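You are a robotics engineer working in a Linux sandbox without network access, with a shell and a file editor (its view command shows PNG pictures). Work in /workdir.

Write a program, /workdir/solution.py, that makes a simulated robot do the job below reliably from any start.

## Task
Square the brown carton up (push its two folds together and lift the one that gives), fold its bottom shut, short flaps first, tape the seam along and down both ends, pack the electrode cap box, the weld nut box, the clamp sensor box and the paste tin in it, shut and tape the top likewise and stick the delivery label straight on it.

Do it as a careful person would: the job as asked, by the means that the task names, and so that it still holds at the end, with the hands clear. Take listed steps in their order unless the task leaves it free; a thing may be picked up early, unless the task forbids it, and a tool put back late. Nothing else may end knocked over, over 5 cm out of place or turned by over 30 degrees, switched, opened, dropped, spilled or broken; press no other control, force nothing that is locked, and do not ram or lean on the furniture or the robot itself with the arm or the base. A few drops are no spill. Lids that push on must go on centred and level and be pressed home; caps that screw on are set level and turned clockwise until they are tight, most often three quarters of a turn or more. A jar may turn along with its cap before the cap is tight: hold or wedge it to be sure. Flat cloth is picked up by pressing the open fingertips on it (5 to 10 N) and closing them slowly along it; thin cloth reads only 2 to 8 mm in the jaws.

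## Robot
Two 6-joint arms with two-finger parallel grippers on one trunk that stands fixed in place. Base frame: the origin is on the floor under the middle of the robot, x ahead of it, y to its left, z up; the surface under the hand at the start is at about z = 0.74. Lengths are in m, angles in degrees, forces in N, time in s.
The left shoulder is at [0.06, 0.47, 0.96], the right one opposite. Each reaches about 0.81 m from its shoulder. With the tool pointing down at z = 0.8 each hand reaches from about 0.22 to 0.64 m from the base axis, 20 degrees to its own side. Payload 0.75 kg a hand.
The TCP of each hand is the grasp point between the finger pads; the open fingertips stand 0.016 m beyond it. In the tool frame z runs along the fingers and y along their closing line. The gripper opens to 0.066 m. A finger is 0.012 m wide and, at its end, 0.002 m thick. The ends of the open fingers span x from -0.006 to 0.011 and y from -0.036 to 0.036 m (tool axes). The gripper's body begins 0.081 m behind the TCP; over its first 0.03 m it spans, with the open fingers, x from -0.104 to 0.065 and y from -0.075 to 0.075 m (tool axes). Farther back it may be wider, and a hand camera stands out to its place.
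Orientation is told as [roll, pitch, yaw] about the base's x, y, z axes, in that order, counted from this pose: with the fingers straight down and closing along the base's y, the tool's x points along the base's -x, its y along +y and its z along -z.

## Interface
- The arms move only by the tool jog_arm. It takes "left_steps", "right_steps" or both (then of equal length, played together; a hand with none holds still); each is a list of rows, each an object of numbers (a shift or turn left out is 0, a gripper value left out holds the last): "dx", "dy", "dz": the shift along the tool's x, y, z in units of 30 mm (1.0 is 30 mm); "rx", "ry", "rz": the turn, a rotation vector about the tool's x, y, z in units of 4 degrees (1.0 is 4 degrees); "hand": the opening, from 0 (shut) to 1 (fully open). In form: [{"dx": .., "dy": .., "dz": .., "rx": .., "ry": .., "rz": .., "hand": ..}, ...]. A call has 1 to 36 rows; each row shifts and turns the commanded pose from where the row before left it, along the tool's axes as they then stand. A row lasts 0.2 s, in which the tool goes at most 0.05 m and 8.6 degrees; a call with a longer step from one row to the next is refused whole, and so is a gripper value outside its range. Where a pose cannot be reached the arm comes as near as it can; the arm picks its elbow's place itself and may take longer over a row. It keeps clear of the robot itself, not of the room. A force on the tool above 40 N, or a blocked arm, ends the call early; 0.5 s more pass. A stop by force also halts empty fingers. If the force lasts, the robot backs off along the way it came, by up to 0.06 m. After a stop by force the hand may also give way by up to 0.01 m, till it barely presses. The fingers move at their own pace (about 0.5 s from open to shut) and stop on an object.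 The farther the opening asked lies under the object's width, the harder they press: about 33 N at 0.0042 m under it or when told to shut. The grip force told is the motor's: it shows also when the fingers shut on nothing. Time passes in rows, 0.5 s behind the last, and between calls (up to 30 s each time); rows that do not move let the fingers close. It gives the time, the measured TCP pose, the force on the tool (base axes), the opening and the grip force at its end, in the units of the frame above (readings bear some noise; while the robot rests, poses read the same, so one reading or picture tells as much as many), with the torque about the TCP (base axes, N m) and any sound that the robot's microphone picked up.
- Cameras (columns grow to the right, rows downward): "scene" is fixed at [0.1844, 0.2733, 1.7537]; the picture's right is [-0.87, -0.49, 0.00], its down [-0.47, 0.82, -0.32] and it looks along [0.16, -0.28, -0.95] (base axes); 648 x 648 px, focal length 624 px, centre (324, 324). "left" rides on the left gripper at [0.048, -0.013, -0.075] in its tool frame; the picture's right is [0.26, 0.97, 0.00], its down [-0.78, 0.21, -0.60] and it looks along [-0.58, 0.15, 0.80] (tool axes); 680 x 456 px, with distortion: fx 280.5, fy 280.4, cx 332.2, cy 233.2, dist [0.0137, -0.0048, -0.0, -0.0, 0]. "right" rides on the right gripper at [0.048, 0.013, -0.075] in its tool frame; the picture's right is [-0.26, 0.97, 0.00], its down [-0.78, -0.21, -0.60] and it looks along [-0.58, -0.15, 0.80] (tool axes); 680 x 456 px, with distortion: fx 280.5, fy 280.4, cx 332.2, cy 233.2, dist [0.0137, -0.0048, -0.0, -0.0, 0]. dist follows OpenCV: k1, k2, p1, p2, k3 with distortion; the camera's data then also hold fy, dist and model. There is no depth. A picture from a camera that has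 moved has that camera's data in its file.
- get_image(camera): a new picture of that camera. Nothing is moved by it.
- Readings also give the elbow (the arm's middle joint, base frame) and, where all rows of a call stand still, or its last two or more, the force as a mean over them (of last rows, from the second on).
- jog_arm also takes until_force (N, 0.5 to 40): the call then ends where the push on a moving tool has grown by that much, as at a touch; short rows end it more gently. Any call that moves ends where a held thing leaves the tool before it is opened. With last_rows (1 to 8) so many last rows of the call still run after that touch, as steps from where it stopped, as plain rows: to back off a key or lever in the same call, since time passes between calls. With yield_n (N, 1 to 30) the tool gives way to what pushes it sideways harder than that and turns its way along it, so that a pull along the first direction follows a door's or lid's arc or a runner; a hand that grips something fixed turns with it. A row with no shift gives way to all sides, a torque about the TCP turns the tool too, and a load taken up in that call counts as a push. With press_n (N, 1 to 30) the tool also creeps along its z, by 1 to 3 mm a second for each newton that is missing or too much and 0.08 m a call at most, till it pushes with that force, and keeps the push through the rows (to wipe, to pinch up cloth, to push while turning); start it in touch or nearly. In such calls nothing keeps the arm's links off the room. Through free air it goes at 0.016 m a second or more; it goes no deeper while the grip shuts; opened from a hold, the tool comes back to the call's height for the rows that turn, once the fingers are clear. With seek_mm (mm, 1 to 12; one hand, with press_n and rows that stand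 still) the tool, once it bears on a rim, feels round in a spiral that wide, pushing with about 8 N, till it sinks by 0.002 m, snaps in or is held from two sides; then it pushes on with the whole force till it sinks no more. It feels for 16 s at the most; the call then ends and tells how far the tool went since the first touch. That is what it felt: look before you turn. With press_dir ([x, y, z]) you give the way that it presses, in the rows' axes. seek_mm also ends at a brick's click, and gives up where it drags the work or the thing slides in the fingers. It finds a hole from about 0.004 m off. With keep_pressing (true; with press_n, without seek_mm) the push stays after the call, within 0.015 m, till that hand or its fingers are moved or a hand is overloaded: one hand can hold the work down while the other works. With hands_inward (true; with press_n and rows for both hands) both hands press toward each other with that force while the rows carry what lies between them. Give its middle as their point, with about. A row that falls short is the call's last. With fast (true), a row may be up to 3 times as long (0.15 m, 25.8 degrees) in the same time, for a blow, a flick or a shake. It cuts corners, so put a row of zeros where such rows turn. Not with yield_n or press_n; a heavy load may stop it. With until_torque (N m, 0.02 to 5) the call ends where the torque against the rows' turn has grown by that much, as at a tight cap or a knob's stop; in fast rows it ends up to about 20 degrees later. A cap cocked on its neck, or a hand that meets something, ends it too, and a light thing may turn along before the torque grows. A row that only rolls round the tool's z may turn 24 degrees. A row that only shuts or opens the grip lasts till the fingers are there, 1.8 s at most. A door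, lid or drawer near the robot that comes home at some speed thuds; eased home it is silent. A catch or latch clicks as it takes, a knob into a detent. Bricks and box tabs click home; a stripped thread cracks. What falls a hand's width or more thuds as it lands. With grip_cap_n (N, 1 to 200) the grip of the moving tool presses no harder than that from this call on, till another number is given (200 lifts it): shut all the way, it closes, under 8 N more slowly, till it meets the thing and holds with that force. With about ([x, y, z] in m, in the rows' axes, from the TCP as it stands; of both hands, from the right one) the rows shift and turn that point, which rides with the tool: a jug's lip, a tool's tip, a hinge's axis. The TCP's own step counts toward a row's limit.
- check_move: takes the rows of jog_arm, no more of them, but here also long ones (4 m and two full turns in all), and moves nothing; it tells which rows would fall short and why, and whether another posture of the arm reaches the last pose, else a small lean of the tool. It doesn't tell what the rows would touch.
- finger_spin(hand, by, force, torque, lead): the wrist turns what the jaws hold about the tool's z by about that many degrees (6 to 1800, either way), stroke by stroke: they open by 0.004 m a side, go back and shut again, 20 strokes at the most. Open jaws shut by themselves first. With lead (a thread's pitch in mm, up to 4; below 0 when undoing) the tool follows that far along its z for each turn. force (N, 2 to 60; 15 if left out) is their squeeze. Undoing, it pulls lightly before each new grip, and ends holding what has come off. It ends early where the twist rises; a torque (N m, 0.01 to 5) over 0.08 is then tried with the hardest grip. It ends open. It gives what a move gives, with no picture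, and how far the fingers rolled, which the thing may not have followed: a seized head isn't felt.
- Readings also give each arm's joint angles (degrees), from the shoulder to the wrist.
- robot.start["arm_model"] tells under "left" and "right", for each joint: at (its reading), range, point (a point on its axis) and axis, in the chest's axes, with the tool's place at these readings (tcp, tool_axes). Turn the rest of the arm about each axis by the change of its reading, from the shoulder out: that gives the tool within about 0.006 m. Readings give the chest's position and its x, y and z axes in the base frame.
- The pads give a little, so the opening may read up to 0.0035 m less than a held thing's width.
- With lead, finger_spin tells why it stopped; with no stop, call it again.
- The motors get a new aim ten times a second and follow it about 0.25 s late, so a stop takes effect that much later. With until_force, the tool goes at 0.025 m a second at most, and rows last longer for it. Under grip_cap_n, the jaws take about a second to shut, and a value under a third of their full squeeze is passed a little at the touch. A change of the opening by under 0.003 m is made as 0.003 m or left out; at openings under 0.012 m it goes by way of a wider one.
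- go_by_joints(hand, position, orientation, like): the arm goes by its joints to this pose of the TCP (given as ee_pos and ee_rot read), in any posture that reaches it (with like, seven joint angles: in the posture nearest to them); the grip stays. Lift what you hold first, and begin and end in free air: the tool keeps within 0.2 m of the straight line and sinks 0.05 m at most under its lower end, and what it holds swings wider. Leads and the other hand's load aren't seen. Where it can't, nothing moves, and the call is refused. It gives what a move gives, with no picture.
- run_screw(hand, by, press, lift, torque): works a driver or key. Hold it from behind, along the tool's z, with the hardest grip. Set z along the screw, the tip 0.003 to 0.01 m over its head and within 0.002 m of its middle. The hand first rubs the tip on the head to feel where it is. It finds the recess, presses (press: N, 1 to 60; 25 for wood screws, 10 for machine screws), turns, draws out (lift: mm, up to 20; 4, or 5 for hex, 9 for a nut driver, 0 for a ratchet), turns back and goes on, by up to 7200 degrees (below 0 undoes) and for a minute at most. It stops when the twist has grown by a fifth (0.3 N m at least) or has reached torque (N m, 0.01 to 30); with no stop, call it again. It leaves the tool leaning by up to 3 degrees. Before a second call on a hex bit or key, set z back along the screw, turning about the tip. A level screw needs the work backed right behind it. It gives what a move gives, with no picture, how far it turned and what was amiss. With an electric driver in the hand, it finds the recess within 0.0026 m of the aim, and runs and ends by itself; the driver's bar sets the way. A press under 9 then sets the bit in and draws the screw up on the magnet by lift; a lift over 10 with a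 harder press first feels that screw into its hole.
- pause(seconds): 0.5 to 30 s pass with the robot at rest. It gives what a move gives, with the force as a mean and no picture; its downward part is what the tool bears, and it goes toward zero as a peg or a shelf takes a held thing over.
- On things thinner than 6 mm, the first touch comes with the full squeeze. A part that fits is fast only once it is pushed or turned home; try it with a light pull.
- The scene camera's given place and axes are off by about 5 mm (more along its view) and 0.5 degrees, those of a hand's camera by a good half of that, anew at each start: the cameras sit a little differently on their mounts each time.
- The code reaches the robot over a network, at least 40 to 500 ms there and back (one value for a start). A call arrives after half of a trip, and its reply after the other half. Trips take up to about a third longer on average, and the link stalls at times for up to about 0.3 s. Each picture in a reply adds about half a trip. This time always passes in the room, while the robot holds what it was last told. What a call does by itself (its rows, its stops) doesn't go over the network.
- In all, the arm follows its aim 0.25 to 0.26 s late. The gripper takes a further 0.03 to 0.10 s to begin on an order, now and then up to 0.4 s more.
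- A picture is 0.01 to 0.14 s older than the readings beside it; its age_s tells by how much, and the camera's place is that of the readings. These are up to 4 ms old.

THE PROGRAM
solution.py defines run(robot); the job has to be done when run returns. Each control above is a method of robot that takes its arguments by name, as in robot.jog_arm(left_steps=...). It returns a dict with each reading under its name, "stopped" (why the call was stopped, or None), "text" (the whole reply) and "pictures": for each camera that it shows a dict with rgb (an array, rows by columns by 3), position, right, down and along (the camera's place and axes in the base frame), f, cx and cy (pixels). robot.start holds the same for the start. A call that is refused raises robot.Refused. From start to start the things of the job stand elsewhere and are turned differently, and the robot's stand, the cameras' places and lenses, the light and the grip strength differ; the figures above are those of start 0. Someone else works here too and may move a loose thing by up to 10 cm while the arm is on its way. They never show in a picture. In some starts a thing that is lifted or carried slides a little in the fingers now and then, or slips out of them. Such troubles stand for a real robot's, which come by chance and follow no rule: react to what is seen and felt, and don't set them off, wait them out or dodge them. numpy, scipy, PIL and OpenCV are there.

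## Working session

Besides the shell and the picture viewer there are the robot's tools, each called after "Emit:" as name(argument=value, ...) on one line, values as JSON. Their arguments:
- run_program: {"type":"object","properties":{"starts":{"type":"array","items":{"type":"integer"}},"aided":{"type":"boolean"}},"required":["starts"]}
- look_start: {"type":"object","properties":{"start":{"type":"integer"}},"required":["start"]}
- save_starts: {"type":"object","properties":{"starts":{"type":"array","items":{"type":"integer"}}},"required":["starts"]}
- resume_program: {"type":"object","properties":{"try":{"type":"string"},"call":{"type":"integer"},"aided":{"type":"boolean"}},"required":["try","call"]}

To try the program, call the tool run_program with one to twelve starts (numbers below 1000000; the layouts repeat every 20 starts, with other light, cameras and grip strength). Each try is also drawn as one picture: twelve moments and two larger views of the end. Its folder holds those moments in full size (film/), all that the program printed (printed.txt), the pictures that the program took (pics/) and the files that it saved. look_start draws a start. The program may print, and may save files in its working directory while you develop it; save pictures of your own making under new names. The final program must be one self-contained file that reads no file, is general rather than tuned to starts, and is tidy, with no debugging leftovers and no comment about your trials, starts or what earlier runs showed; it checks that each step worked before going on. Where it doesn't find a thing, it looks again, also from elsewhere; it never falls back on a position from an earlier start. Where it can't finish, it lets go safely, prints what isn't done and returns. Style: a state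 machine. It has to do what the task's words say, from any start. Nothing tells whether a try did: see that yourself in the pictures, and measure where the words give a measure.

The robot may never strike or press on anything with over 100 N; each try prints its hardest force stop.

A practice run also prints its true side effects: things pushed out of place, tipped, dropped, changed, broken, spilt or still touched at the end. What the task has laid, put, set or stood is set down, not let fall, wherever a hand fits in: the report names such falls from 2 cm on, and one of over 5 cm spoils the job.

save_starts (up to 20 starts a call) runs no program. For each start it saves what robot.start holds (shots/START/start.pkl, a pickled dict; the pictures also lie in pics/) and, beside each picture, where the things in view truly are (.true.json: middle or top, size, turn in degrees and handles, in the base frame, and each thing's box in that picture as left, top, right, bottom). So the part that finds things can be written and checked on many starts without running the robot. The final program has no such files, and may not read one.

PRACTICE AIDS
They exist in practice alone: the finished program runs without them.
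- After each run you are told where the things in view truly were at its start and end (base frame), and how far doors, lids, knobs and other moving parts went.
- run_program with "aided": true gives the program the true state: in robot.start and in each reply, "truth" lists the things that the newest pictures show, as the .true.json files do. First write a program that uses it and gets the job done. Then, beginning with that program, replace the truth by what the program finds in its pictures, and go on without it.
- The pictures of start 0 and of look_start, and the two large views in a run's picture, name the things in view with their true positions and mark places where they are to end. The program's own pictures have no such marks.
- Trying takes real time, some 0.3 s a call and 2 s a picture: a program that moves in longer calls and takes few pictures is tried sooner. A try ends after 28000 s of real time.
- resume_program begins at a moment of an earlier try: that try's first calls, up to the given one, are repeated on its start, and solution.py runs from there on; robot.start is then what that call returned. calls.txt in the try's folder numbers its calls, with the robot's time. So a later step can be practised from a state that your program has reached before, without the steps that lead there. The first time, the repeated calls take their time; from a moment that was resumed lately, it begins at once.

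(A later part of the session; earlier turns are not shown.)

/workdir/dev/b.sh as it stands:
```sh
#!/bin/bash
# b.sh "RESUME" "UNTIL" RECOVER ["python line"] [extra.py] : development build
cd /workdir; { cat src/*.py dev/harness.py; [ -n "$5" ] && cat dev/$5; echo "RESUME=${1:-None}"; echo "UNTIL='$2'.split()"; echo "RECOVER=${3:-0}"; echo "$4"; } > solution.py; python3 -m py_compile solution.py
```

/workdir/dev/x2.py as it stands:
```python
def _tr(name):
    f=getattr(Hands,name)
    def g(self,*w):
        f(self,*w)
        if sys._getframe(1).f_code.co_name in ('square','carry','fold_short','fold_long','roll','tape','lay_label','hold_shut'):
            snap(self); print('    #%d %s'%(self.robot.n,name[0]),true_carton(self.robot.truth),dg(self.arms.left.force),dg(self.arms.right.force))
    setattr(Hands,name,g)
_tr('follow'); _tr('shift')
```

```bash
cd /workdir; cat src/70_job.py
```

```text
# ---------------------------------------------------------------- the job

SURVEY = np.array([[56, 26, 78, -25, 60, 126], [44, 22, 81, -11, 56, -91], [73, 31, 92, -69, 67, -109], [66, -30, 118, -33, 70, -22],
                   [-36, 7, 134, 63, 90, -38], [-23, 12, 101, 63, 96, 27], [-27, -15, 150, 82, 60, 138]], float)
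UNSEEN = [span((0.1, 0.8), (-0.8, 0.8), (TABLE, 0.83)), span((0.5, 0.85), (-0.7, 0.7), (TABLE, 0.88)),
          span((0.58, 0.85), (-0.7, 0.7), (TABLE, 1.03)), BACK_WALL]
WORK_SPOTS = {False: [vec(x, y, yaw) for x in (0.375, 0.355) for yaw in (13, 16) for y in (-0.195, -0.175, -0.16, -0.21)],
              True: [vec(x, y, yaw) for x in (0.39, 0.375, 0.36) for yaw in (19, 22, 16) for y in (-0.195, -0.18, -0.165, -0.21)]}
FOLDING_DRIFT = {False: vec(-0.015, -0.005, 0), True: vec(-0.01, -0.002, -4)}
BACK_FLAP_SLANTS = (20, 10, 30)
RETRIES = 5
TAKE_UP = {"square": "clear", "fold_long": "fold_short", "fetch_gun": "check_tape", "seat_gun": "check_tape", "tape": "check_tape",
           "return_gun": "check_tape", "lay_label": "press_label"}
GUN_ASIDE = gun_resting((0.34, -0.66, 0))
ASIDE = sorted(((x, y) for x in np.arange(0.24, 0.5, 0.04) for y in np.arange(0.08, 0.5, 0.04)), key=lambda place: norm(place - vec(0.26, 0.1)))
BETWEEN_HANDS = sorted(((x, y) for x in np.arange(0.22, 0.33, 0.02) for y in np.arange(0, 0.1, 0.015)), key=lambda place: norm(place - vec(0.25, 0.04)))
UPRIGHT = [(0, 0)]
SLANTED = [(0, 0), (20, 0), (-20, 0), (40, 0), (-40, 0), (0, 15), (0, -15), (25, 15), (-25, 15), (25, -15), (-25, -15), (55, 0), (-55, 0)]


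def held_gun(grip, droops=()):
    """The tape gun as a load, with the room that it takes if its head sinks in the fingers by these angles."""
    parts = [part.moved(grip @ Pose(R=turn(-droop * Y)) @ grip.inverse()) for droop in (0, *droops) for part in GUN_PARTS]
    return Load("tape gun", grip, 0.02, parts, GUN_MASS, GUN_CENTRE, ROLLER)


def held_item(item, grip):
    return Load(item, grip, item.size[1], [item.solid(Pose())], 0.1)


def held_label(grip):
    return Load("label", grip, 0, [span((LABEL_PINCH[0], LABEL_SIZE[0] / 2), (-0.038, 0.038), (-0.01, 0))])


class Job(Hands):
    """The state machine: each state looks, acts, and names the state that checks its work and goes on."""

    def __init__(self, robot):
        super().__init__(robot)
        self.to_do = ["square the carton up", "shut and tape the bottom", *(f"pack the {item}" for item in self.bench.items),
                      "shut and tape the top", "stick the label on straight"]
        self.failures, self.failed_state, self.shifted = Counter(), None, Counter()
        self.holding = self.pressing = self.gun_home = None
        self.spots, self.fallen, self.rise = {}, [], 0.0065

    # ------------------------------------------------------------ getting ready

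    def survey(self):
        """Look over the bench with both hands, calibrate arms and cameras, and find all things."""
        arms, bench, views = self.arms, self.bench, []
        arms.travel("left", PARK, UNSEEN)
        aside = vec(5, -3, 0, 0, -4, 25) * (0, 1, -1)[self.failures["survey"] % 3]
        for side in ("right", "left"):
            for q in SURVEY + aside:
                arms.travel(side, q, UNSEEN, margin=0.04)
                views.insert(0, bench.picture(side))
            arms.travel(side, PARK, UNSEEN)
        views.insert(0, bench.picture("scene"))
        spots = bench.calibrate(views)
        found = {"leaflet": bench.find_leaflet(spots), "carton": bench.find_flat_carton(views), "tape gun": bench.find_gun(views),
                 "label": bench.find_label(views), **{item.name: bench.find_item(item, views) for item in bench.items}}
        for name in found:
            if not found[name]:
                raise Failed(f"the {name} is not to be seen")
        return "clear"

    def clear(self):
        """Move aside any item that lies where the carton or the hands have to go."""
        bench = self.bench
        for sealed in {False, True} - set(self.spots):
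            self.spots[sealed] = self.choose_spot(sealed)
        needed = [span((-0.125, 0.3), (-0.16, 0.175), (0, 0.3)).moved(level((x, y, TABLE), yaw)) for x, y, yaw in self.spots.values()]
        if bench.carton.lying:
            ajar = bench.carton.opened(bench.carton.underside(), max(bench.carton.spread, 15))
            ways = self.opening_ways("items", "gun", carton=ajar) + self.opening_ways("items", "gun")
            squared = bench.carton.opened(ways[0].choice[0], 90)
            needed += bench.carton.solids() + bench.carton.opened(ways[0].choice[0], 135).solids()
            needed += [solid for way in ways for q in way.path or () for solid in self.arms[way.side].solids(q, 0)]
            with_gun = self.opening_ways("items"), self.opening_ways("items", carton=ajar), self.standing_ways(squared, "items")
            if not self.gun_home and min(right.merit for _, right in with_gun) < 0.4:
                self.take_gun()
                self.put_gun(GUN_ASIDE + min(0, bench.carton.place[1] + 0.24) * Y)
        needed = Crowd(needed)
        for item in sorted(self.loose_items(), key=lambda item: -item.pose.p[1]):
            if needed.distance(item.solid().skin(0.015)) < 0.01 and self.shifted[item] < 3:
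                self.shifted[item] += 1
                places = [place for place in ASIDE if needed.distance(drum((*place, TABLE + 0.02), 0.055, 0.04)) > 0.014]
                self.move_item(item, left=self.free_places(item, places), right=self.free_places(item, BETWEEN_HANDS))
                return "clear"
        return "square" if bench.carton.lying else "fold_short"

    def choose_spot(self, sealed):
        """The place for the carton, on its top or on its bottom, at which both hands and what they hold reach all of it best."""
        fixed = self.bench.things("carton", "items", "gun")

        def merits(spot):
            standing, shut = Carton(spot, sealed=sealed), Carton(spot + FOLDING_DRIFT[sealed], sealed=sealed, flaps=[90] * 4)
            yield Crowd(fixed).distance(np.vstack(standing.pieces())) / 0.04
            taping = self.taping(shut, GUN_GRIP, fixed)
            yield taping.merit
            yield self.steadying(shut, fixed, (taping.path or [])[-25:]).merit
            yield least_merit(self.short_flap_ways(standing, fixed))
            yield self.choose("right", lambda slant: back_flap_way(standing, slant), BACK_FLAP_SLANTS, fixed).merit
            if sealed:
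                yield least_merit(self.turning_ways(Carton(self.spots[False], flaps=[90] * 4), standing, "items", "gun"))
                yield least_merit(self.label_ways(shut, "items"))

        best = (-np.inf, WORK_SPOTS[sealed][0])
        for spot in WORK_SPOTS[sealed]:
            worst = 1
            for merit in merits(spot):
                worst = min(worst, merit)
                if worst <= best[0]:
                    break
            best = max(best, (worst, spot), key=lambda option: option[0])
            if best[0] > 0.4:
                break
        return best[1]

    def loose_items(self):
        return [item for item in self.bench.items if item.pose]

    # ------------------------------------------------------------ the carton

    def look_at_carton(self):
        self.look_round("carton", self.bench.find_carton, self.bench.carton.middle.p, "left", "right")
        return self.bench.carton

    def approach_carton(self, plan):
        bench = self.bench
        find = bench.find_flat_carton if bench.carton.spread == FLAT else bench.find_carton
        return self.approach("carton", find, lambda: bench.carton.middle, plan)

    def opening_ways(self, *without, carton=None):
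        carton, things = carton or self.bench.carton, self.bench.things("carton", *without)
        x, y, yaw = place_of(carton.underside())
        goals = [level((np.clip(x, 0.34, far), np.clip(y - 0.03, -0.24, aside), TABLE), np.clip(yaw, -5, 12))
                 for aside in (-0.19, -0.21, -0.17) for far in (0.38, 0.35)]

        def right_way(choice):
            return opening_way("right", carton, *choice, rise=self.rise) + ([] if carton.is_flat() else creasing_way(*choice))

        def ways(goal):
            places = (-0.01, -0.03, 0.015)
            left = [(goal, slant, along, lean) for lean in (40, 33) for slant in (0, 15, 30, -15) for along in places]
            right = [(goal, slant, along) for slant in (0, 15, 30, 40) for along in places]
            return [self.choose("left", lambda choice: opening_way("left", carton, *choice), left, things, good=0.6),
                    self.choose("right", right_way, right, things)]

        return first_good(map(ways, goals[:1] if carton.is_flat() else goals), least_merit, 0.6)

    def feel_table(self, way):
        """Lower a hand from just over the table till it is held up; gives its way, shifted to the height felt."""
        arm = self.arms[way.side]
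        start = arm.goal
        if not self.arms.sink(way.side, 0.012, 0.002):
            raise Failed(f"the {way.side} hand does not meet the table")
        return way.moved(Pose(((arm.pose.p - start.p)[2] + SKIMMING) * Z))

    def square(self):
        """Open the carton into a tube and crease it so that it stays square. A flat one is first only eased open."""
        arms, bench = self.arms, self.bench

        def slack():
            return norm(arms.left.pose(FINGERTIP) - arms.right.pose(FINGERTIP)) - norm(arms.left.goal(FINGERTIP) - arms.right.goal(FINGERTIP))

        left, right = self.approach_carton(self.opening_ways)
        flat, first_opening = bench.carton, len(left.stages) > 4
        self.follow(left, right)
        left, right = self.feel_table(left), self.feel_table(right) if first_opening else right
        back_down = {way.side: way.stages[0][::-1] for way in (left, right)}
        goal = flat.underside() if first_opening else left.choice[0]
        bench.expect(flat.opened(goal, 15 if first_opening else 90), flat, flat.opened(goal, 40))
        self.follow(left, right)
        squeezed = slack()
        self.follow(left, right)
        print('   slack %.1f'%(1000*(slack()-squeezed)))
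        if slack() < squeezed - 0.008:
            self.rise -= 0.0011
        if slack() > squeezed + 0.007:
            self.rise += 0.0008
            arms.follow(**back_down)
            bench.expect(flat.opened(flat.underside(), FLAT), flat.opened(flat.underside(), 15))
            raise Failed("the fold does not give")
        self.follow(left, right)
        if first_opening:
            arms.wait(8)
            self.follow(left, right)
            self.look_at_carton()
            if bench.carton.is_flat():
                raise Failed("the carton has fallen flat again")
            return "square"
        bench.expect(bench.carton, bench.carton.opened(bench.carton.underside(), 62), flat)
        self.follow(right)
        self.shift("left", vec(0, 0.03, 0.004))
        self.shift("left", vec(-0.02, 0.08, 0.1))
        self.follow(right)
        arms.wait(20)
        self.follow(right)
        return "stand"

    def carrying_ways(self, start, end, roll, contacts, *without):
        """Both hands' ways to carry the carton, rolling it by so much, till it stands as `end` does."""
        def ways(contact):
            spins = {"left": (70, 40, 0, 110, 180), "right": (-90, -80, -70, 90) if roll == 90 else (roll, 0)}
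            return [self.choose(side, lambda spin: carrying_way(side, start.middle, end.middle, vec(*contact), roll, spin),
                                spins[side], self.bench.things("carton", *without)) for side in SIDES]

        return first_good(map(ways, contacts), least_merit, 0.6)

    def standing_ways(self, carton, *without):
        return self.carrying_ways(carton, Carton(self.spots[False]), 90, [(-0.02, 0, 0.025), (-0.02, 0, 0.04), (0, 0, 0.025)], *without)

    def carry(self, plan, end):
        both = self.approach_carton(plan)
        self.bench.expect(end, self.bench.carton)
        self.follow(*both)

    def stand(self):
        """Stand the squared carton on its top flaps, so that its bottom is up."""
        carton = self.look_at_carton()
        if not carton.lying:
            return "fold_short"
        if abs(carton.spread - 90) > 9:
            return self.note_failure("square", "the carton has sprung back")
        self.tick("square the carton up")
        self.carry(lambda: self.standing_ways(self.bench.carton), Carton(self.spots[False], spread=carton.spread))
        return "fold_short"

    def turning_ways(self, start, end, *without):
        return self.carrying_ways(start, end, -180, [(0, 0, -0.015), (0, 0, -0.03), (0, 0, 0)], *without)

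    def keep_at_spot(self):
        """Carry the standing carton back to its spot if it has strayed from there."""
        carton = self.bench.carton
        end = carton.changed(place=self.spots[carton.sealed])
        x, y, yaw = carton.place - end.place

        def plan():
            return self.carrying_ways(self.bench.carton, end, 0, [(0, 0, 0.025), (0, 0, 0.01)])

        if (np.hypot(x, y) > 0.03 or not -6 < yaw < 9) and least_merit(plan()) > 0.1:
            self.carry(plan, end)
            self.look_at_carton()

    def short_flap_ways(self, carton, things):
        return [self.choose(side, lambda bearing: short_flap_way(side, carton, SIDES[side] * bearing), (0, 5, 10, 15), things) for side in SIDES]

    def fold_short(self):
        """Fold both short flaps in and the front flap over them; the left hand stays there."""
        bench = self.bench
        if self.look_at_carton().lying:
            return "stand"
        self.keep_at_spot()
        self.holding, right = self.approach_carton(lambda: self.short_flap_ways(bench.carton, bench.things("carton")))
        bench.expect(bench.carton.changed(flaps=(73, 89, bench.carton.flaps[2], 92)), bench.carton)
        self.follow(self.holding, right)
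        self.follow(right)
        self.look_round("carton", bench.find_carton, bench.carton.middle.p, "right")
        if not bench.carton.short_flaps_in() or bench.carton.flaps[0] < 45:
            raise Failed("the short flaps have sprung up")
        return "fold_long"

    def fold_long(self):
        """Fold both long flaps down; the left hand stays on them."""
        arms, bench = self.arms, self.bench

        def approach(side, way, choices):
            return self.approach_carton(lambda: [self.choose(side, lambda choice: way(bench.carton, choice), choices, bench.things("carton"))])[0]

        back = approach("right", back_flap_way, BACK_FLAP_SLANTS)
        self.follow(back)
        arms.grip("right", 0)
        if not 0.001 < arms.right.width < 0.009:
            raise Failed("the right hand has missed the back flap")
        bench.expect(bench.carton.changed(flaps=(43, 89, 74, 89)))
        self.follow(back)
        self.follow(self.holding)
        front = approach("left", front_flap_way, (42, 35, 50))
        bench.expect(*(bench.carton.changed(flaps=(front, 90, back, 90)) for front in (90, 43) for back in (90, 42)))
< truncated lines 283-412 >
...on, things, arms.right.line(arms.right.q, sum(way.stages, [])) or ())
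        self.pressing = None
        self.shift("left", vec(0, 0.01, 0.03))
        self.enter(steady)
        self.follow(steady)
        along = carton.pose.R[:, 1]
        way = way.moved(Pose(self.roll(way) @ along * along))
        self.roll(way)
        self.roll(way)
        self.shift("left", 0.04 * Z)
        return "return_gun"

    def return_gun(self):
        """Lay the gun aside while it is still needed, and back in its place after that."""
        self.put_gun(self.gun_home if self.bench.carton.sealed else GUN_ASIDE)
        return "check_tape"

    def check_tape(self):
        bench = self.bench
        carton = self.look_at_carton()
        if carton.flaps.min() < 80:
            return self.note_failure("fold_short", "the flaps have opened")
        for side, s in SIDES.items():
            self.watch(carton.pose(0, -s * HALF_LENGTH, 0.02), {side: carton.pose.R @ vec(0, -s * 0.2, 0.16)})
        bare = bench.untaped(bench.pictures("left", "right"))
        if bare:
            return self.note_failure("hold_shut", "there is no tape on the " + bare[0])
        self.tick("shut and tape the top" if carton.sealed else "shut and tape the bottom")
        return "peel_label" if carton.sealed else "turn_over"

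    def turn_over(self):
        """Turn the carton onto its taped bottom."""
        if (self.look_at_carton() if self.bench.doubts else self.bench.carton).sealed:
            return "pack"
        end = Carton(self.spots[True], spread=180 - self.bench.carton.spread, sealed=True)
        self.carry(lambda: self.turning_ways(self.bench.carton, end), end)
        return "pack"

    # ------------------------------------------------------------ the items

    def approach_item(self, item, plan):
        return self.approach(item.name, lambda views: self.bench.find_item(item, views), lambda: item.pose, plan)[0]

    def handling(self, side, item, tilts, onward):
        """The ways to take an item and to put it down, which `onward(side, load)` gives, for the grip that suits both."""
        things = self.bench.things(item)

        def ways(grip):
            taking = self.choose(side, lambda grip: lowering_way(item.pose @ grip, FULL_OPENING), [grip], things)
            return [taking, onward(side, held_item(item, grip)) if taking.merit > 0 else taking]

        grips = sorted(item.grips(tilts), key=lambda grip: sum(grip.gap(tried)[1] < 35 for tried in item.failed_grips))
        return first_good(map(ways, grips), least_merit, 0.5)

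    def take(self, item, plan):
        """Grip an item and lift it; gives the hand and its load."""
        way = self.approach_item(item, lambda: plan()[:1])
        arm = self.arms[way.side]
        item.failed_grips.append(way.choice)
        self.follow(way)
        self.arms.grip(way.side, 0)
        if abs(arm.width - item.size[1]) > 0.008:
            raise Failed(f"the {way.side} hand has missed the {item.name}")
        arm.load = held_item(item, way.choice)
        item.pose = None
        self.shift(way.side, 0.08 * Z)
        item.failed_grips.pop()
        return way.side, arm.load

    def put(self, way):
        """Set the item in the hand down at the end of the way, and leave it."""
        arm = self.arms[way.side]
        item, opening = arm.load.thing, min(arm.load.width + 0.012, FULL_OPENING)
        back = [Key(key.pose, opening, pace=0.012) for key in way.stages[0][-2::-1]]
        self.enter(way)
        self.arms.follow(**{way.side: way.stages[0][:-1]})
        self.arms.sink(way.side, LAST_STRETCH + 0.003, 0.003)
        self.arms.grip(way.side, opening)
        item.pose, arm.load = item.resting(place_of(arm.goal @ arm.load.grip.inverse())), NOTHING
        self.arms.follow(**{way.side: back})

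    def free_places(self, item, places, suits=lambda pose: True):
        """The item's poses at the first of the places that are free and suit."""
        crowd = Crowd(self.bench.things(item) + FURNITURE[1:])
        poses = (item.resting((*place, yaw)) for place in places for yaw in range(0, 180, 30))
        return list(islice((pose for pose in poses if crowd.distance(item.solid(pose).skin(0.02)) > 0.025 and suits(pose)), 24))

    def setting(self, side, load, poses):
        flips = [pose @ level(0 * Z, flip) for pose in poses for flip in (0, 180)]
        return self.choose(side, lambda pose: lowering_way(pose @ load.grip, None), flips, self.bench.things(load.thing), holding=load)

    def move_item(self, item, **poses):
        """Move an item, with the left hand if it can, to one of the poses given for that hand."""
        def setting(side, load):
            return self.setting(side, load, poses[side])

        self.put(setting(*self.take(item, lambda: first_good((self.handling(side, item, SLANTED, setting) for side in SIDES), least_merit, 0.4))))

    def put_aside(self, side):
        """Set the item in a hand down on a free part of the table."""
        load = self.arms[side].load
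        self.put(self.setting(side, load, self.free_places(load.thing, ASIDE if side == "left" else BETWEEN_HANDS)))

    def packing(self, side, load):
        carton, item = self.bench.carton, load.thing
        choices = [(spin, lean) for lean in (5, 10, 0) for spin in np.arange(90, 450, 30 if item.round else 180)]
        return self.choose(side, lambda choice: packing_way(carton, item, load.grip, *choice), choices,
                           self.bench.things(item, "carton"), carton.changed(flaps=[-5] * 4).solids(), 0.5, load)

    def pack(self):
        """Put the next item into the carton; the left hand first brings it into the right one's reach if need be."""
        bench = self.bench
        if not self.loose_items():
            return "fold_short"
        if not self.look_at_carton().sealed:
            return self.note_failure("turn_over", "the carton is not on its bottom")
        self.keep_at_spot()
        item = min(self.loose_items(), key=lambda item: norm(item.pose.p - shoulder("right")))

        def plan():
            return self.handling("right", item, UPRIGHT, self.packing)

        def suits(pose):
            return self.choose("right", lambda grip: lowering_way(pose @ grip, FULL_OPENING), item.grips(UPRIGHT), bench.things(item)).merit > 0.5

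        if plan()[0].merit < 0.4:
            poses = self.free_places(item, BETWEEN_HANDS, suits)
            self.move_item(item, left=poses, right=poses)
        self.park("left")
        self.put(self.packing(*self.take(item, plan)))
        self.look_for(item)
        if item.pose:
            raise Failed(f"the {item} is not in the carton")
        return "pack"

    def look_for(self, item):
        """Find an item that has left the hand, and tick it off if it lies in the carton."""
        bench = self.bench
        if not bench.find_item(item, bench.pictures("right")):
            self.watch(item.pose.p, {"right": 0.33 * Z})
            if not bench.find_item(item, bench.pictures("right")):
                self.look_round(item.name, lambda views: bench.find_item(item, views), item.pose.p, "left", "right")
        if bench.carton.sealed and np.all(np.abs(bench.carton.pose.inverse()(item.pose.p)) < (HALF_WIDTH, HALF_LENGTH, HALF_HEIGHT)):
            item.pose = None
            self.tick(f"pack the {item}")

    # ------------------------------------------------------------ the label

    def laying(self, carton, grip, *without):
        return self.choose("left", lambda pitch: laying_way(carton.label_place(), grip, pitch), (30, 35, 40),
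                           self.bench.things("carton", "label", *without), carton.solids(), holding=held_label(grip))

    def label_ways(self, carton, *without):
        """The left hand's ways to peel the label off and to lay it on, for the pinch that suits both."""
        bench = self.bench
        things = bench.things("carton", "label", *without) + carton.solids()

        def ways(grip):
            peeling = self.choose("left", lambda pitch: peeling_way(bench.label, grip, pitch), (28, 35), things, good=0.1)
            return [peeling, self.laying(carton, grip, *without) if peeling.merit > 0 else peeling]

        grips = [label_grip(skew, flip) for skew in (0, -15, 15, -30, 30, -45) for flip in (1, -1)]
        return first_good(map(ways, grips), least_merit, 0.5)

    def peel_label(self):
        """Peel the label off its feeder with the left hand."""
        arms, bench = self.arms, self.bench
        way, = self.approach("label", bench.find_label, lambda: bench.label, lambda: self.label_ways(bench.carton)[:1])
        self.follow(way)
        arms.grip("left", 0)
        grip = tipped(bench.label, way.choice).inverse() @ arms.left.goal
        arms.left.load = held_label(grip)
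        self.follow(way)
        return "lay_label"

    def dabbing(self, label, stations, opening):
        return self.choose("right", lambda choice: dabbing_way(label, stations, opening, *choice),
                           [(tilt, spin) for tilt in (0, 10, 20, 30) for spin in (0, 180)],
                           self.bench.things("carton") + self.arms.left.solids()[:4])

    def lay_label(self):
        """See how the label sits in the hand, lay it on the carton, and hold it down while the left hand lets go."""
        arms, bench = self.arms, self.bench
        self.enter(self.laying(bench.carton, arms.left.load.grip))
        self.watch(bench.carton.label_place().p, {"right": vec(0, -0.12, 0.2)})
        views = bench.pictures("right")
        grip = bench.find_label_grip(views, arms.left.load.grip)
        arms.left.load = held_label(grip) if grip else NOTHING
        if not grip:
            return self.note_failure("peel_label", "the label is not in the hand")
        if not bench.find_carton(views):
            self.look_round("carton", bench.find_carton, bench.carton.middle.p, "right")
        laying = self.laying(bench.carton, grip)
        self.enter(laying)
        self.follow(laying)
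        self.follow(laying)
        arms.left.load, bench.label = NOTHING, None
        holding = self.dabbing(bench.carton.label_place(), (0.045, 0.02, -0.005), 0.04)
        arms.travel("right", holding.path[0], bench.things(), 0.04)
        for way in (holding, laying, holding):
            self.follow(way)
        return "press_label"

    def find_stuck_label(self):
        """The label's pose on the carton."""
        bench = self.bench
        for offset in (vec(0, -0.12, 0.2), vec(-0.1, -0.05, 0.25), vec(0.03, -0.2, 0.25)):
            self.watch(bench.carton.label_place().p, {"right": offset})
            views = bench.pictures("right")
            label = bench.find_carton(views) and bench.find_stuck_label(views, bench.carton.label_place())
            if label:
                return label
        raise Failed("the label is not to be seen on the carton")

    def press_label(self):
        """Press the label on all over, and see that it is straight."""
        bench = self.bench
        self.park("left")
        label = self.find_stuck_label()
        for opening in (0, 0.056):
            way = self.dabbing(label, np.linspace(0.049, -0.049, 8), opening)
            self.enter(way)
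            self.follow(way)
            self.follow(way)
        slant = wrap(place_of(self.find_stuck_label())[2] - place_of(bench.carton.label_place())[2], 180)
        print('   label slant', slant)
        if abs(slant) < 6:
            self.tick("stick the label on straight")
        return "tidy"

    def tidy(self):
        """See that the tape gun lies where it was."""
        bench = self.bench
        for _ in range(3 if self.gun_home else 0):
            self.look_round("tape gun", bench.find_gun, bench.gun(0.05, 0, 0), "right")
            distance, angle = bench.gun.gap(self.gun_home)
            if distance < 0.025 and angle < 15:
                return "withdraw"
            self.take_gun()
            self.put_gun(self.gun_home)
        return "withdraw"

    def withdraw(self):
        for side in SIDES:
            self.with_room(lambda: self.park(side))

    # ------------------------------------------------------------ running

    def tick(self, step):
        if step in self.to_do:
            self.to_do.remove(step)
            self.failures.clear()

    def note_failure(self, state, reason):
        print(f"{state}: {reason}")
        self.failures[state] += 1
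        self.failed_state = self.failed_state if state == "recover" else state
        return "recover" if self.failures[state] <= RETRIES else "give_up"

    def free_hands(self):
        """Find out what the hands still hold, and take them out of what they touch; a hand that holds the flaps shut stays."""
        arms = self.arms
        for side in SIDES:
            arm = arms[side]
            if arm.load is not NOTHING:
                with suppress(Failed):
                    arms.grip(side, 0)
                arms.wait(1.5)
            if arm.has_lost_load():
                self.bench.dropped(arm.load.thing, arm.pose @ arm.load.grip.inverse())
                self.fallen += [arm.load.thing] * isinstance(arm.load.thing, Item)
                arm.load = NOTHING
        for side in ("left", "right"):
            arm = arms[side]
            if arm.load is NOTHING and arm.opening in (0, None) and arm.width < 0.06:
                arms.grip(side, arm.width + 0.01)
        if self.pressing:
            arms.follow(left=[self.pressing])
        self.back_off("right")
        if not self.pressing:
            self.back_off("left")

    def recover(self):
        """After a failure, get the hands free and name the state that takes the job up again."""
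        self.free_hands()
        for side in SIDES:
            if isinstance(self.arms[side].load.thing, Item):
                self.put_aside(side)
        while self.fallen:
            self.look_for(self.fallen.pop())
        if self.arms.left.load.thing == "label":
            return "lay_label"
        if self.arms.right.load is not NOTHING:
            self.put_gun(GUN_ASIDE)
        return "fetch_gun" if self.pressing else TAKE_UP.get(self.failed_state, self.failed_state)

    def give_up(self):
        """Let go of all, put the tape gun back and take the hands away, as far as that can be done."""
        self.pressing = None
        for state in ("recover", "tidy", "free_hands", "withdraw"):
            try:
                self.step(state)
            except Failed as failure:
                print(f"{state}: {failure}")

    def step(self, state):
        return getattr(self, state)()

    def run(self, state="survey"):
        while state:
            try:
                state = self.step(state)
            except Failed as failure:
                state = self.note_failure(state, failure)
        print("not done: " + ", ".join(self.to_do) if self.to_do else "done")


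def run(robot):
    Job(robot).run()
```

```bash
cd /workdir; tail -30 runs/104_start13/log.txt | cut -c1-200; sed -n 280,415p src/70_job.py
```

```text
   #214 t445 gun ok (341,-661,-0.9) 
   #214 enter r 1.0 (P[50,0,5][0,0,180],0)
   #217 t450 gun ok (340,-661,-0.8) [[0.333, -0.663, 0.769]]
     grip cap 200 dt 1.1 F 26.8 w 0.0217
#220 t459 cpu0 pic4 == seat_gun
   #220 enter r 1.0 (-0.2,0.1)
   #225 t476 grip ok [-11,1,5] [-0.5 54.  -0.7]
     grip cap 20 dt 1.6 F 16.7 w 0.0219
   log find_grip AttributeError("'NoneType' object has no attribute 'p'")
     grip cap 15 dt 1.7 F 16.5 w 0.0219
   log find_grip AttributeError("'NoneType' object has no attribute 'p'")
     grip cap 11 dt 2.2 F 11.1 w 0.0219
   #234 t481 grip ok [-6,1,0] [-0.9 20.6 -2. ]
     grip cap 8 dt 2.2 F 8.0 w 0.0219
   #237 t483 grip ok [-9,1,0] [-2.2 13.8 -2.3]
   #239 t483 grip ok [-9,1,0] [-2.1 13.9 -2.2]
   #242 t486 grip ok [-7,1,0] [-0.5  5.5 -1.4]
   #244 t486 grip ok [-7,1,1] [-2.3  3.9 -2. ]
     grip cap 200 dt 2.9 F 26.3 w 0.0217
#245 t489 cpu2 pic20 == tape
   #245 enter r 0.9 (-50,60,0)
   anchor right [-8,-24,146,103,9,-100] [-8,-24,147,100,10,-98] -> [-12,-19,147,70,-10,-63] [414,-491,994] [402,-579,965]
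      asked refused it found no way there; nothing moved
      near ok [-8,-24,147,100,11,-97] 495.1
      only q5 ok [-8,-24,147,103,-7,-100] 496.4
      back ok [-8,-24,147,102,9,-99] 497.6
      q5 -15 refused it found no way there; nothing moved
      q5 -25 refused it found no way there; nothing moved
      end refused it found no way there; nothing moved
end #255 t497 cpu2
        self.follow(self.holding)
        front = approach("left", front_flap_way, (42, 35, 50))
        bench.expect(*(bench.carton.changed(flaps=(front, 90, back, 90)) for front in (90, 43) for back in (90, 42)))
        for way in (front, back, front):
            self.follow(way)
        self.look_round("carton", bench.find_carton, bench.carton.middle.p, "right")
        if bench.carton.flaps.min() < 75:
            raise Failed("the long flaps are not shut")
        self.pressing = arms.left.key
        return "fetch_gun"

    def hold_shut(self):
        """Press on the long flaps again, which some tape keeps down already."""
        bench = self.bench
        self.follow(*self.approach_carton(lambda: [self.choose("left", lambda tilt: holding_way(bench.carton, tilt), (42, 35, 50), bench.things("carton"))]))
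        self.pressing = self.arms.left.key
        return "fetch_gun"

    # ------------------------------------------------------------ taping

    def gun_way(self, gun, opening, grips):
        """The right hand's way down to the gun, or down with it; the jaws may meet its handle somewhat askew."""
        def way(choice):
            grip, twist = choice
            return lowering_way(gun @ Pose(grip.p, turn(twist * Z) @ grip.R), opening, 0.08 if opening else 0.14)

        choices = [(grip, twist) for grip in grips for twist in (0, 5, -5, 10, -10, 15, -15, 20, -20)]
        return self.choose("right", way, choices, self.bench.things("gun"), good=0.35)

    def take_gun(self):
        arms, bench = self.arms, self.bench
        self.look_round("tape gun", bench.find_gun, bench.gun(0.05, 0, 0), "right")
        way, = self.approach("tape gun", bench.find_gun, lambda: bench.gun,
                             lambda: [self.gun_way(bench.gun, 0.046, (GUN_GRIP, GUN_GRIP_REVERSED))])
        self.follow(way)
        arms.grip("right", 0)
        if not 0.014 < arms.right.width < 0.028:
            raise Failed("the right hand has missed the tape gun")
        self.gun_home, bench.gun, arms.right.load = self.gun_home or bench.gun, None, held_gun(way.choice[0], GUN_DROOPS)
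        self.shift("right", 0.14 * Z)

    def put_gun(self, place):
        arms = self.arms
        grip = min((GUN_GRIP, GUN_GRIP_REVERSED), key=lambda grip: grip.gap(arms.right.load.grip)[1])
        arms.right.load = held_gun(grip, GUN_DROOPS)
        way = self.gun_way(place, None, [grip])
        self.enter(way)
        self.follow(way)
        arms.grip("right", 0.046)
        self.bench.gun, arms.right.load = arms.right.goal @ grip.inverse(), NOTHING
        self.shift("right", 0.08 * Z)

    def fetch_gun(self):
        """Take the tape gun; if it can only be had the wrong way round, lay it where it can be taken properly."""
        self.take_gun()
        if self.arms.right.load.grip is GUN_GRIP:
            return "seat_gun"
        self.put_gun(GUN_ASIDE)
        return "fetch_gun"

    def see_grip(self, views):
        """Find how the tape gun sits in the hand; gives the angle by which its head has sunk."""
        grip = self.bench.find_grip(views, GUN_GRIP)
        if not grip:
            raise Failed("the tape gun is not to be seen in the hand")
        self.arms.right.load = held_gun(grip)
        return rotvec((GUN_GRIP.inverse() @ grip).R)[1]

    def seat_gun(self):
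        """A weak grip lets the gun's head sink. Then hang it from the fingers and ease them, so that it swings back."""
        arms, bench = self.arms, self.bench
        self.enter(self.choose("right", lambda place: [[Key(gun_over(bench.carton, *place, 0) @ GUN_GRIP)]],
                               [(y, z) for y in (-0.2, -0.24, -0.16) for z in (0.1, 0.06, 0.14)], bench.things(), bend=-1))
        if self.see_grip(bench.pictures("right")) > 7:
            for force in (22, 12, 8):
                arms.grip("right", 0, force)
            for _ in range(3):
                droop = self.see_grip(bench.pictures("right"))
                if droop > 6:
                    arms.follow(right=[Key(arms.right.goal @ Pose(R=turn((3 - min(droop, 15)) * Y)))])
            arms.grip("right", 0)
        return "tape"

    def taping(self, carton, grip, things):
        """The gun's whole way over the carton."""
        choices = [(near, far, tip) for tip in (0, 10, -10) for far in (60, 56, 52) for near in (-50, -58, -43)]
        return self.choose("right", lambda choice: taping_way(carton, grip, *choice), choices, things, good=0.55, holding=held_gun(grip))

    def steadying(self, carton, things, gun_path):
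        """The left hand's way to hold the carton while the right arm takes the gun along these joint angles."""
        gun = copy.copy(self.arms.right)
        gun.load = held_gun(GUN_GRIP) if gun.load is NOTHING else gun.load
        choices = [(across, bearing, tilt) for tilt in (74, 70) for bearing in (-30, -24, -37) for across in (0.066, 0.06)]
        return self.choose("left", lambda choice: steadying_way(carton, *choice), choices,
                           things + [solid for q in gun_path for solid in gun.solids(q, gun.load.width)])

    def roll(self, way):
        """The gun's next stage; gives how far from its goal the roller has come to rest."""
        gun = self.arms.right
        self.follow(way)
        miss = gun.pose(gun.load.point) - gun.goal(gun.load.point)
        if norm(miss) > 0.025:
            raise Failed("the tape gun has caught on the carton")
        return miss

    def tape(self):
        """Run a strip up the right end, along the seam and down the left end."""
        arms, bench = self.arms, self.bench
        things = bench.things("carton")

        def enter():
            way = self.taping(bench.carton, arms.right.load.grip, things)
            if way.merit < 0.1:
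                if self.taping(bench.carton, GUN_GRIP, things).merit < 0.1:
                    self.pressing = None
                raise Failed("the tape gun cannot reach round the carton")
            self.enter(way)
            return way

        enter()
        views = bench.pictures("left", "right")
        if not bench.find_carton(views) or bench.carton.flaps.min() < 75:
            self.pressing = None
            raise Failed("the flaps are no longer held shut")
        carton = bench.carton = bench.carton.changed(flaps=[90] * 4)
        self.see_grip(views)
        way = enter()
        arms.sounds.clear()
        self.roll(way)
        self.roll(way)
        if not arms.sounds["rip"]:
            raise Failed("no tape comes off the roll")
        steady = self.steadying(carton, things, arms.right.line(arms.right.q, sum(way.stages, [])) or ())
        self.pressing = None
        self.shift("left", vec(0, 0.01, 0.03))
        self.enter(steady)
```

```bash
cd /workdir; cat dev/x14.py; dev/b.sh "('102_start13',210)" "turn_over" 0 "" x14.py; ls -la solution.py
```

```text
_g=Arms.grip
def _grip(self,side,opening,force=200):
    t=self.robot.t; _g(self,side,opening,force)
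    if side=='right' and self.right.load is not NOTHING:
        print('     grip cap',force,'dt %.1f'%(self.robot.t-t),'F',self.robot.last['right_grasp_force'],'w',self.right.width)
        if force<200: J_[0].bench.find_grip(J_[0].bench.pictures('right'),GUN_GRIP)
Arms.grip=_grip
J_=[]
_h=hook
def hook(J,P):
    J_.append(J); J.spots={False:vec(0.375,-0.195,13),True:vec(0.39,-0.195,19)}
    for it in J.bench.items: it.failed_grips=[]
    _h(J,P)
exec(open('/workdir/dev/x2.py').read())
-rw-r--r-- 1 agent agent 127781 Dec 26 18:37 solution.py
```

Emit:
resume_program(try="102_start13", call=210, aided=true)

```text
start 13: the program ran to its end; ended at 1067 s after 330 calls; force stops 0; side effects: spares back bottom is still touched; spares front bottom is still touched; spares gun is still touched; picture: runs/105_start13/film.png
truly, at the start (base frame, m): electrode cap box middle [0.307, 0.05, 0.754], turned 8.0 degrees; brown carton inside top [0.27, -0.136, 0.828], turned -74.0 degrees; weld nut box middle [0.282, 0.168, 0.759], turned 39.0 degrees; clamp sensor box middle [0.429, 0.094, 0.757], turned -162.0 degrees; paste tin middle [0.392, 0.299, 0.758], turned 145.0 degrees; delivery label middle [0.56, 0.185, 0.815], turned -104.0 degrees; brown carton left wall middle [0.303, -0.09, 0.749], turned to 2.0 degrees (shut 90.0, open 0.0); brown carton left top flap middle [0.39, -0.065, 0.749], turned to 0.0 degrees (shut 90.0, open 0.0); brown carton front top flap middle [0.403, -0.098, 0.742], turned to 0.0 degrees (shut 90.0, open 0.0); brown carton left bottom flap middle [0.217, -0.115, 0.749], turned to 0.0 degrees (shut 90.0, open 0.0); brown carton front bottom flap middle [0.223, -0.149, 0.742], turned to 0.0 degrees (shut 90.0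, open 0.0); brown carton back wall middle [0.36, -0.287, 0.752], turned to 178.0 degrees (shut 90.0, open 0.0); brown carton back top flap middle [0.45, -0.261, 0.752], turned to 0.0 degrees (shut 90.0, open 0.0); brown carton back bottom flap middle [0.27, -0.313, 0.752], turned to 0.0 degrees (shut 90.0, open 0.0); label feeder middle [0.585, 0.179, 0.777], turned -104.0 degrees
truly, at the end (base frame, m): brown carton middle [0.386, -0.279, 0.876], turned -43.0 degrees; electrode cap box middle [0.282, 0.242, 0.754], turned 0.0 degrees; brown carton inside top [0.445, -0.215, 0.921], turned -43.0 degrees; weld nut box middle [0.359, 0.162, 0.759], turned 0.0 degrees; clamp sensor box middle [0.429, 0.094, 0.757], turned -162.0 degrees; paste tin middle [0.392, 0.299, 0.758], turned 145.0 degrees; delivery label middle [0.56, 0.185, 0.815], turned -104.0 degrees; brown carton left bottom flap middle [0.388, -0.164, 0.923], turned to 90.0 degrees (shut 90.0, open 0.0); brown carton left wall middle [0.357, -0.134, 0.876], turned to 88.1 degrees (shut 90.0, open 0.0); red tape gun middle [0.424, -0.645, 0.876], turned -1.0 degrees; brown carton front bottom flap middle [0.415, -0.247, 0.927], turned to 90.3 degrees (shut 90.0, open 0.0); brown carton back bottom flap middle [0.478, -0.186, 0.927], turned to 90.3 degrees (shut 90.0, open 0.0); brown carton back wall middle [0.507, -0.155, 0.876], turned to 91.9 degrees (shut 90.0, open 0.0); brown carton left top flap middle [0.357, -0.134, 0.786], turned to 0.0 degrees (shut 90.0, open 0.0); brown carton right bottom flap middle [0.505, -0.269, 0.923], turned to 90.0 degrees (shut 90.0, open 0.0); brown carton front top flap middle [0.386, -0.279, 0.783], turned to -0.6 degrees (shut 90.0, open 0.0)
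truly, parts that move: brown carton left wall turns from 90 (shut) to 0 (open) degrees: 2 at the start, 2 to 88.1 on the way, 88.1 at the end; brown carton left top flap turns from 90 (shut) to 0 (open) degrees: 0 at the start, 0 to 0 on the way, 0 at the end; brown carton front top flap turns from 90 (shut) to 0 (open) degrees: 0 at the start, -2.8 to 0 on the way, -0.6 at the end; brown carton left bottom flap turns from 90 (shut) to 0 (open) degrees: 0 at the start, 0 to 90 on the way, 90 at the end; brown carton front bottom flap turns from 90 (shut) to 0 (open) degrees: 0 at the start, 0 to 90.3 on the way, 90.3 at the end; brown carton back wall turns from 90 (shut) to 0 (open) degrees: 178 at the start, 91.9 to 178 on the way, 91.9 at the end; brown carton back top flap turns from 90 (shut) to 0 (open) degrees: 0 at the start, 0 to 2.3 on the way, 1.7 at the end; brown carton back bottom flap turns from 90 (shut) to 0 (open) degrees: 0 at the start, 0 to 90.3 on the way, 90.3 at the end
```

```bash
cd /workdir; cut -c1-220 runs/105_start13/log.txt | tail -60
```

```text
#444 t887 cpu13 pic111 == hold_shut
   #444 enter l 1.0 50
   #447 t891 carton ok (407,-218,31.3) sp88 [88,90,88,90] | (405,-220,30.7) z876 sp88.1 b[90,90,90,90]
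    #449 f (405,-220,30.7) z876 sp88.1 b[90,90,90,90] [1,-5,24] [-6,2,0]
#449 t894 cpu14 pic114 == fetch_gun
   #452 t898 gun ok (346,-661,-0.8) [[0.338, -0.663, 0.769]]
   #452 enter r 1.0 (P[50,0,5][0,0,180],0)
   #455 t902 gun ok (345,-661,-0.8) [[0.338, -0.663, 0.769]]
#458 t911 cpu14 pic118 == seat_gun
   #458 enter r 1.0 (-0.2,0.1)
   #464 t926 grip ok [-9,1,2] [-0.3 42.  -1.6]
     grip cap 22 dt 1.8 F 26.8 w 0.0217
   #467 t928 grip ok [-8,1,1] [-0.3 42.2 -1.2]
     grip cap 12 dt 2.2 F 11.0 w 0.0219
   #470 t930 grip ok [-6,1,-3] [-0.8  7.7 -2.2]
     grip cap 8 dt 2.2 F 8.0 w 0.0219
   #473 t932 grip ok [-5,1,-3] [-0.8  7.9 -2.3]
   #475 t932 grip ok [-5,1,-2] [-0.9  8.2 -2.4]
   #478 t935 grip ok [-5,2,-3] [-0.8  7.3 -1.7]
   #481 t937 grip ok [-4,2,-4] [-0.7  4.3 -2. ]
     grip cap 200 dt 1.7 F 26.5 w 0.0217
#482 t938 cpu16 pic132 == tape
   #482 enter r 0.9 (-50,60,0)
   #486 t943 carton ok (406,-217,31.2) sp87 [90,90,90,90] | (405,-220,30.7) z876 sp88.1 b[90,90,90,90]
   #486 t943 grip ok [-8,-2,2] [-0.1  7.4 -1. ]
   #486 enter r 0.8 (-50,60,0)
   NOTE #488 t953 heard: rip
    #489 f (405,-220,30.7) z876 sp88.1 b[90,90,90,90] [0,0,24] [13,-1,-4]
   NOTE #490 t957 heard: rip, rip, rip
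    #491 f (405,-220,30.7) z876 sp88.1 b[90,90,90,90] [-1,1,23] [3,3,5]
    #493 s (405,-220,30.7) z876 sp88.1 b[90,90,90,90] [5,-13,-4] [2,0,6]
   #493 enter l 1.0 (0.066,-30,74)
    #496 f (405,-219,30.8) z876 sp88.1 b[90,90,90,90] [3,-5,19] [2,0,5]
   NOTE #497 t978 heard: rip, rip
    #498 f (416,-220,34.9) z877 sp88.1 b[90,90,90,90] [2,-3,20] [-2,16,-8]
    #500 f (444,-217,46.3) z877 sp88.1 b[90,90,90,90] [1,-4,19] [-1,16,-11]
   NOTE #501 t990 heard: snap
    #502 f (446,-217,47.3) z877 sp88.1 b[90,90,90,90] [0,0,18] [-1,3,-10]
    #504 s (446,-217,47.2) z876 sp88.1 b[90,90,90,90] [7,-7,-5] [0,4,-9]
#504 t993 cpu17 pic143 == return_gun
   #504 enter r 1.0 (P[50,0,5][0,0,180],0)
     grip cap 200 dt 1.9 F 0.1 w 0.0458
#511 t1022 cpu18 pic143 == check_tape
   #516 t1029 carton ok (450,-217,48.0) sp88 [87,91,91,85] | (446,-217,47.2) z876 sp88.1 b[90,90,90,90]
{'seam': [[0.61, 0.45, 0.14], [0.58, 0.44, 0.25], [0.55, 0.48, 0.37], [0.51, 0.51, 0.46], [0.47, 0.53, 0.48], [0.42, 0.56, 0.35], [0.37, 0.6, 0.13], [0.3, 0.63, 0.1]], 'left end': [[0.18, 0.5, 0], [0.14, 0.46, 0]], 'righ
hold_shut: there is no tape on the right end
#521 t1037 cpu19 pic149 == recover
#523 t1041 cpu19 pic149 == hold_shut
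   #523 enter l 0.4 50
   #526 t1045 carton ok (448,-215,48.0) sp87 [88,90,89,81] | (446,-217,47.2) z876 sp88.1 b[90,90,90,90]
    #528 f (446,-217,47.2) z876 sp88.1 b[90,90,90,90] [4,-10,25] [-10,2,-1]
#528 t1049 cpu19 pic152 == fetch_gun
   #531 t1053 gun ok (345,-660,-0.6) [[0.338, -0.662, 0.769]]
   #531 enter r 1.0 (P[50,0,5][0,0,180],0)
   #534 t1057 gun ok (344,-661,-0.6) [[0.338, -0.662, 0.769]]
#537 t1065 cpu19 pic156 == seat_gun
   #537 enter r 1.0 (-0.2,0.1)
   FAILED #537 the right arm finds no free way ['seat_gun', 'enter', 'enter', 'with_room', 'move', 'travel', 'find_route']
(446,-217,47.2) z876 sp88.1 b[90,90,90,90]
end #540 t1065 cpu20
```

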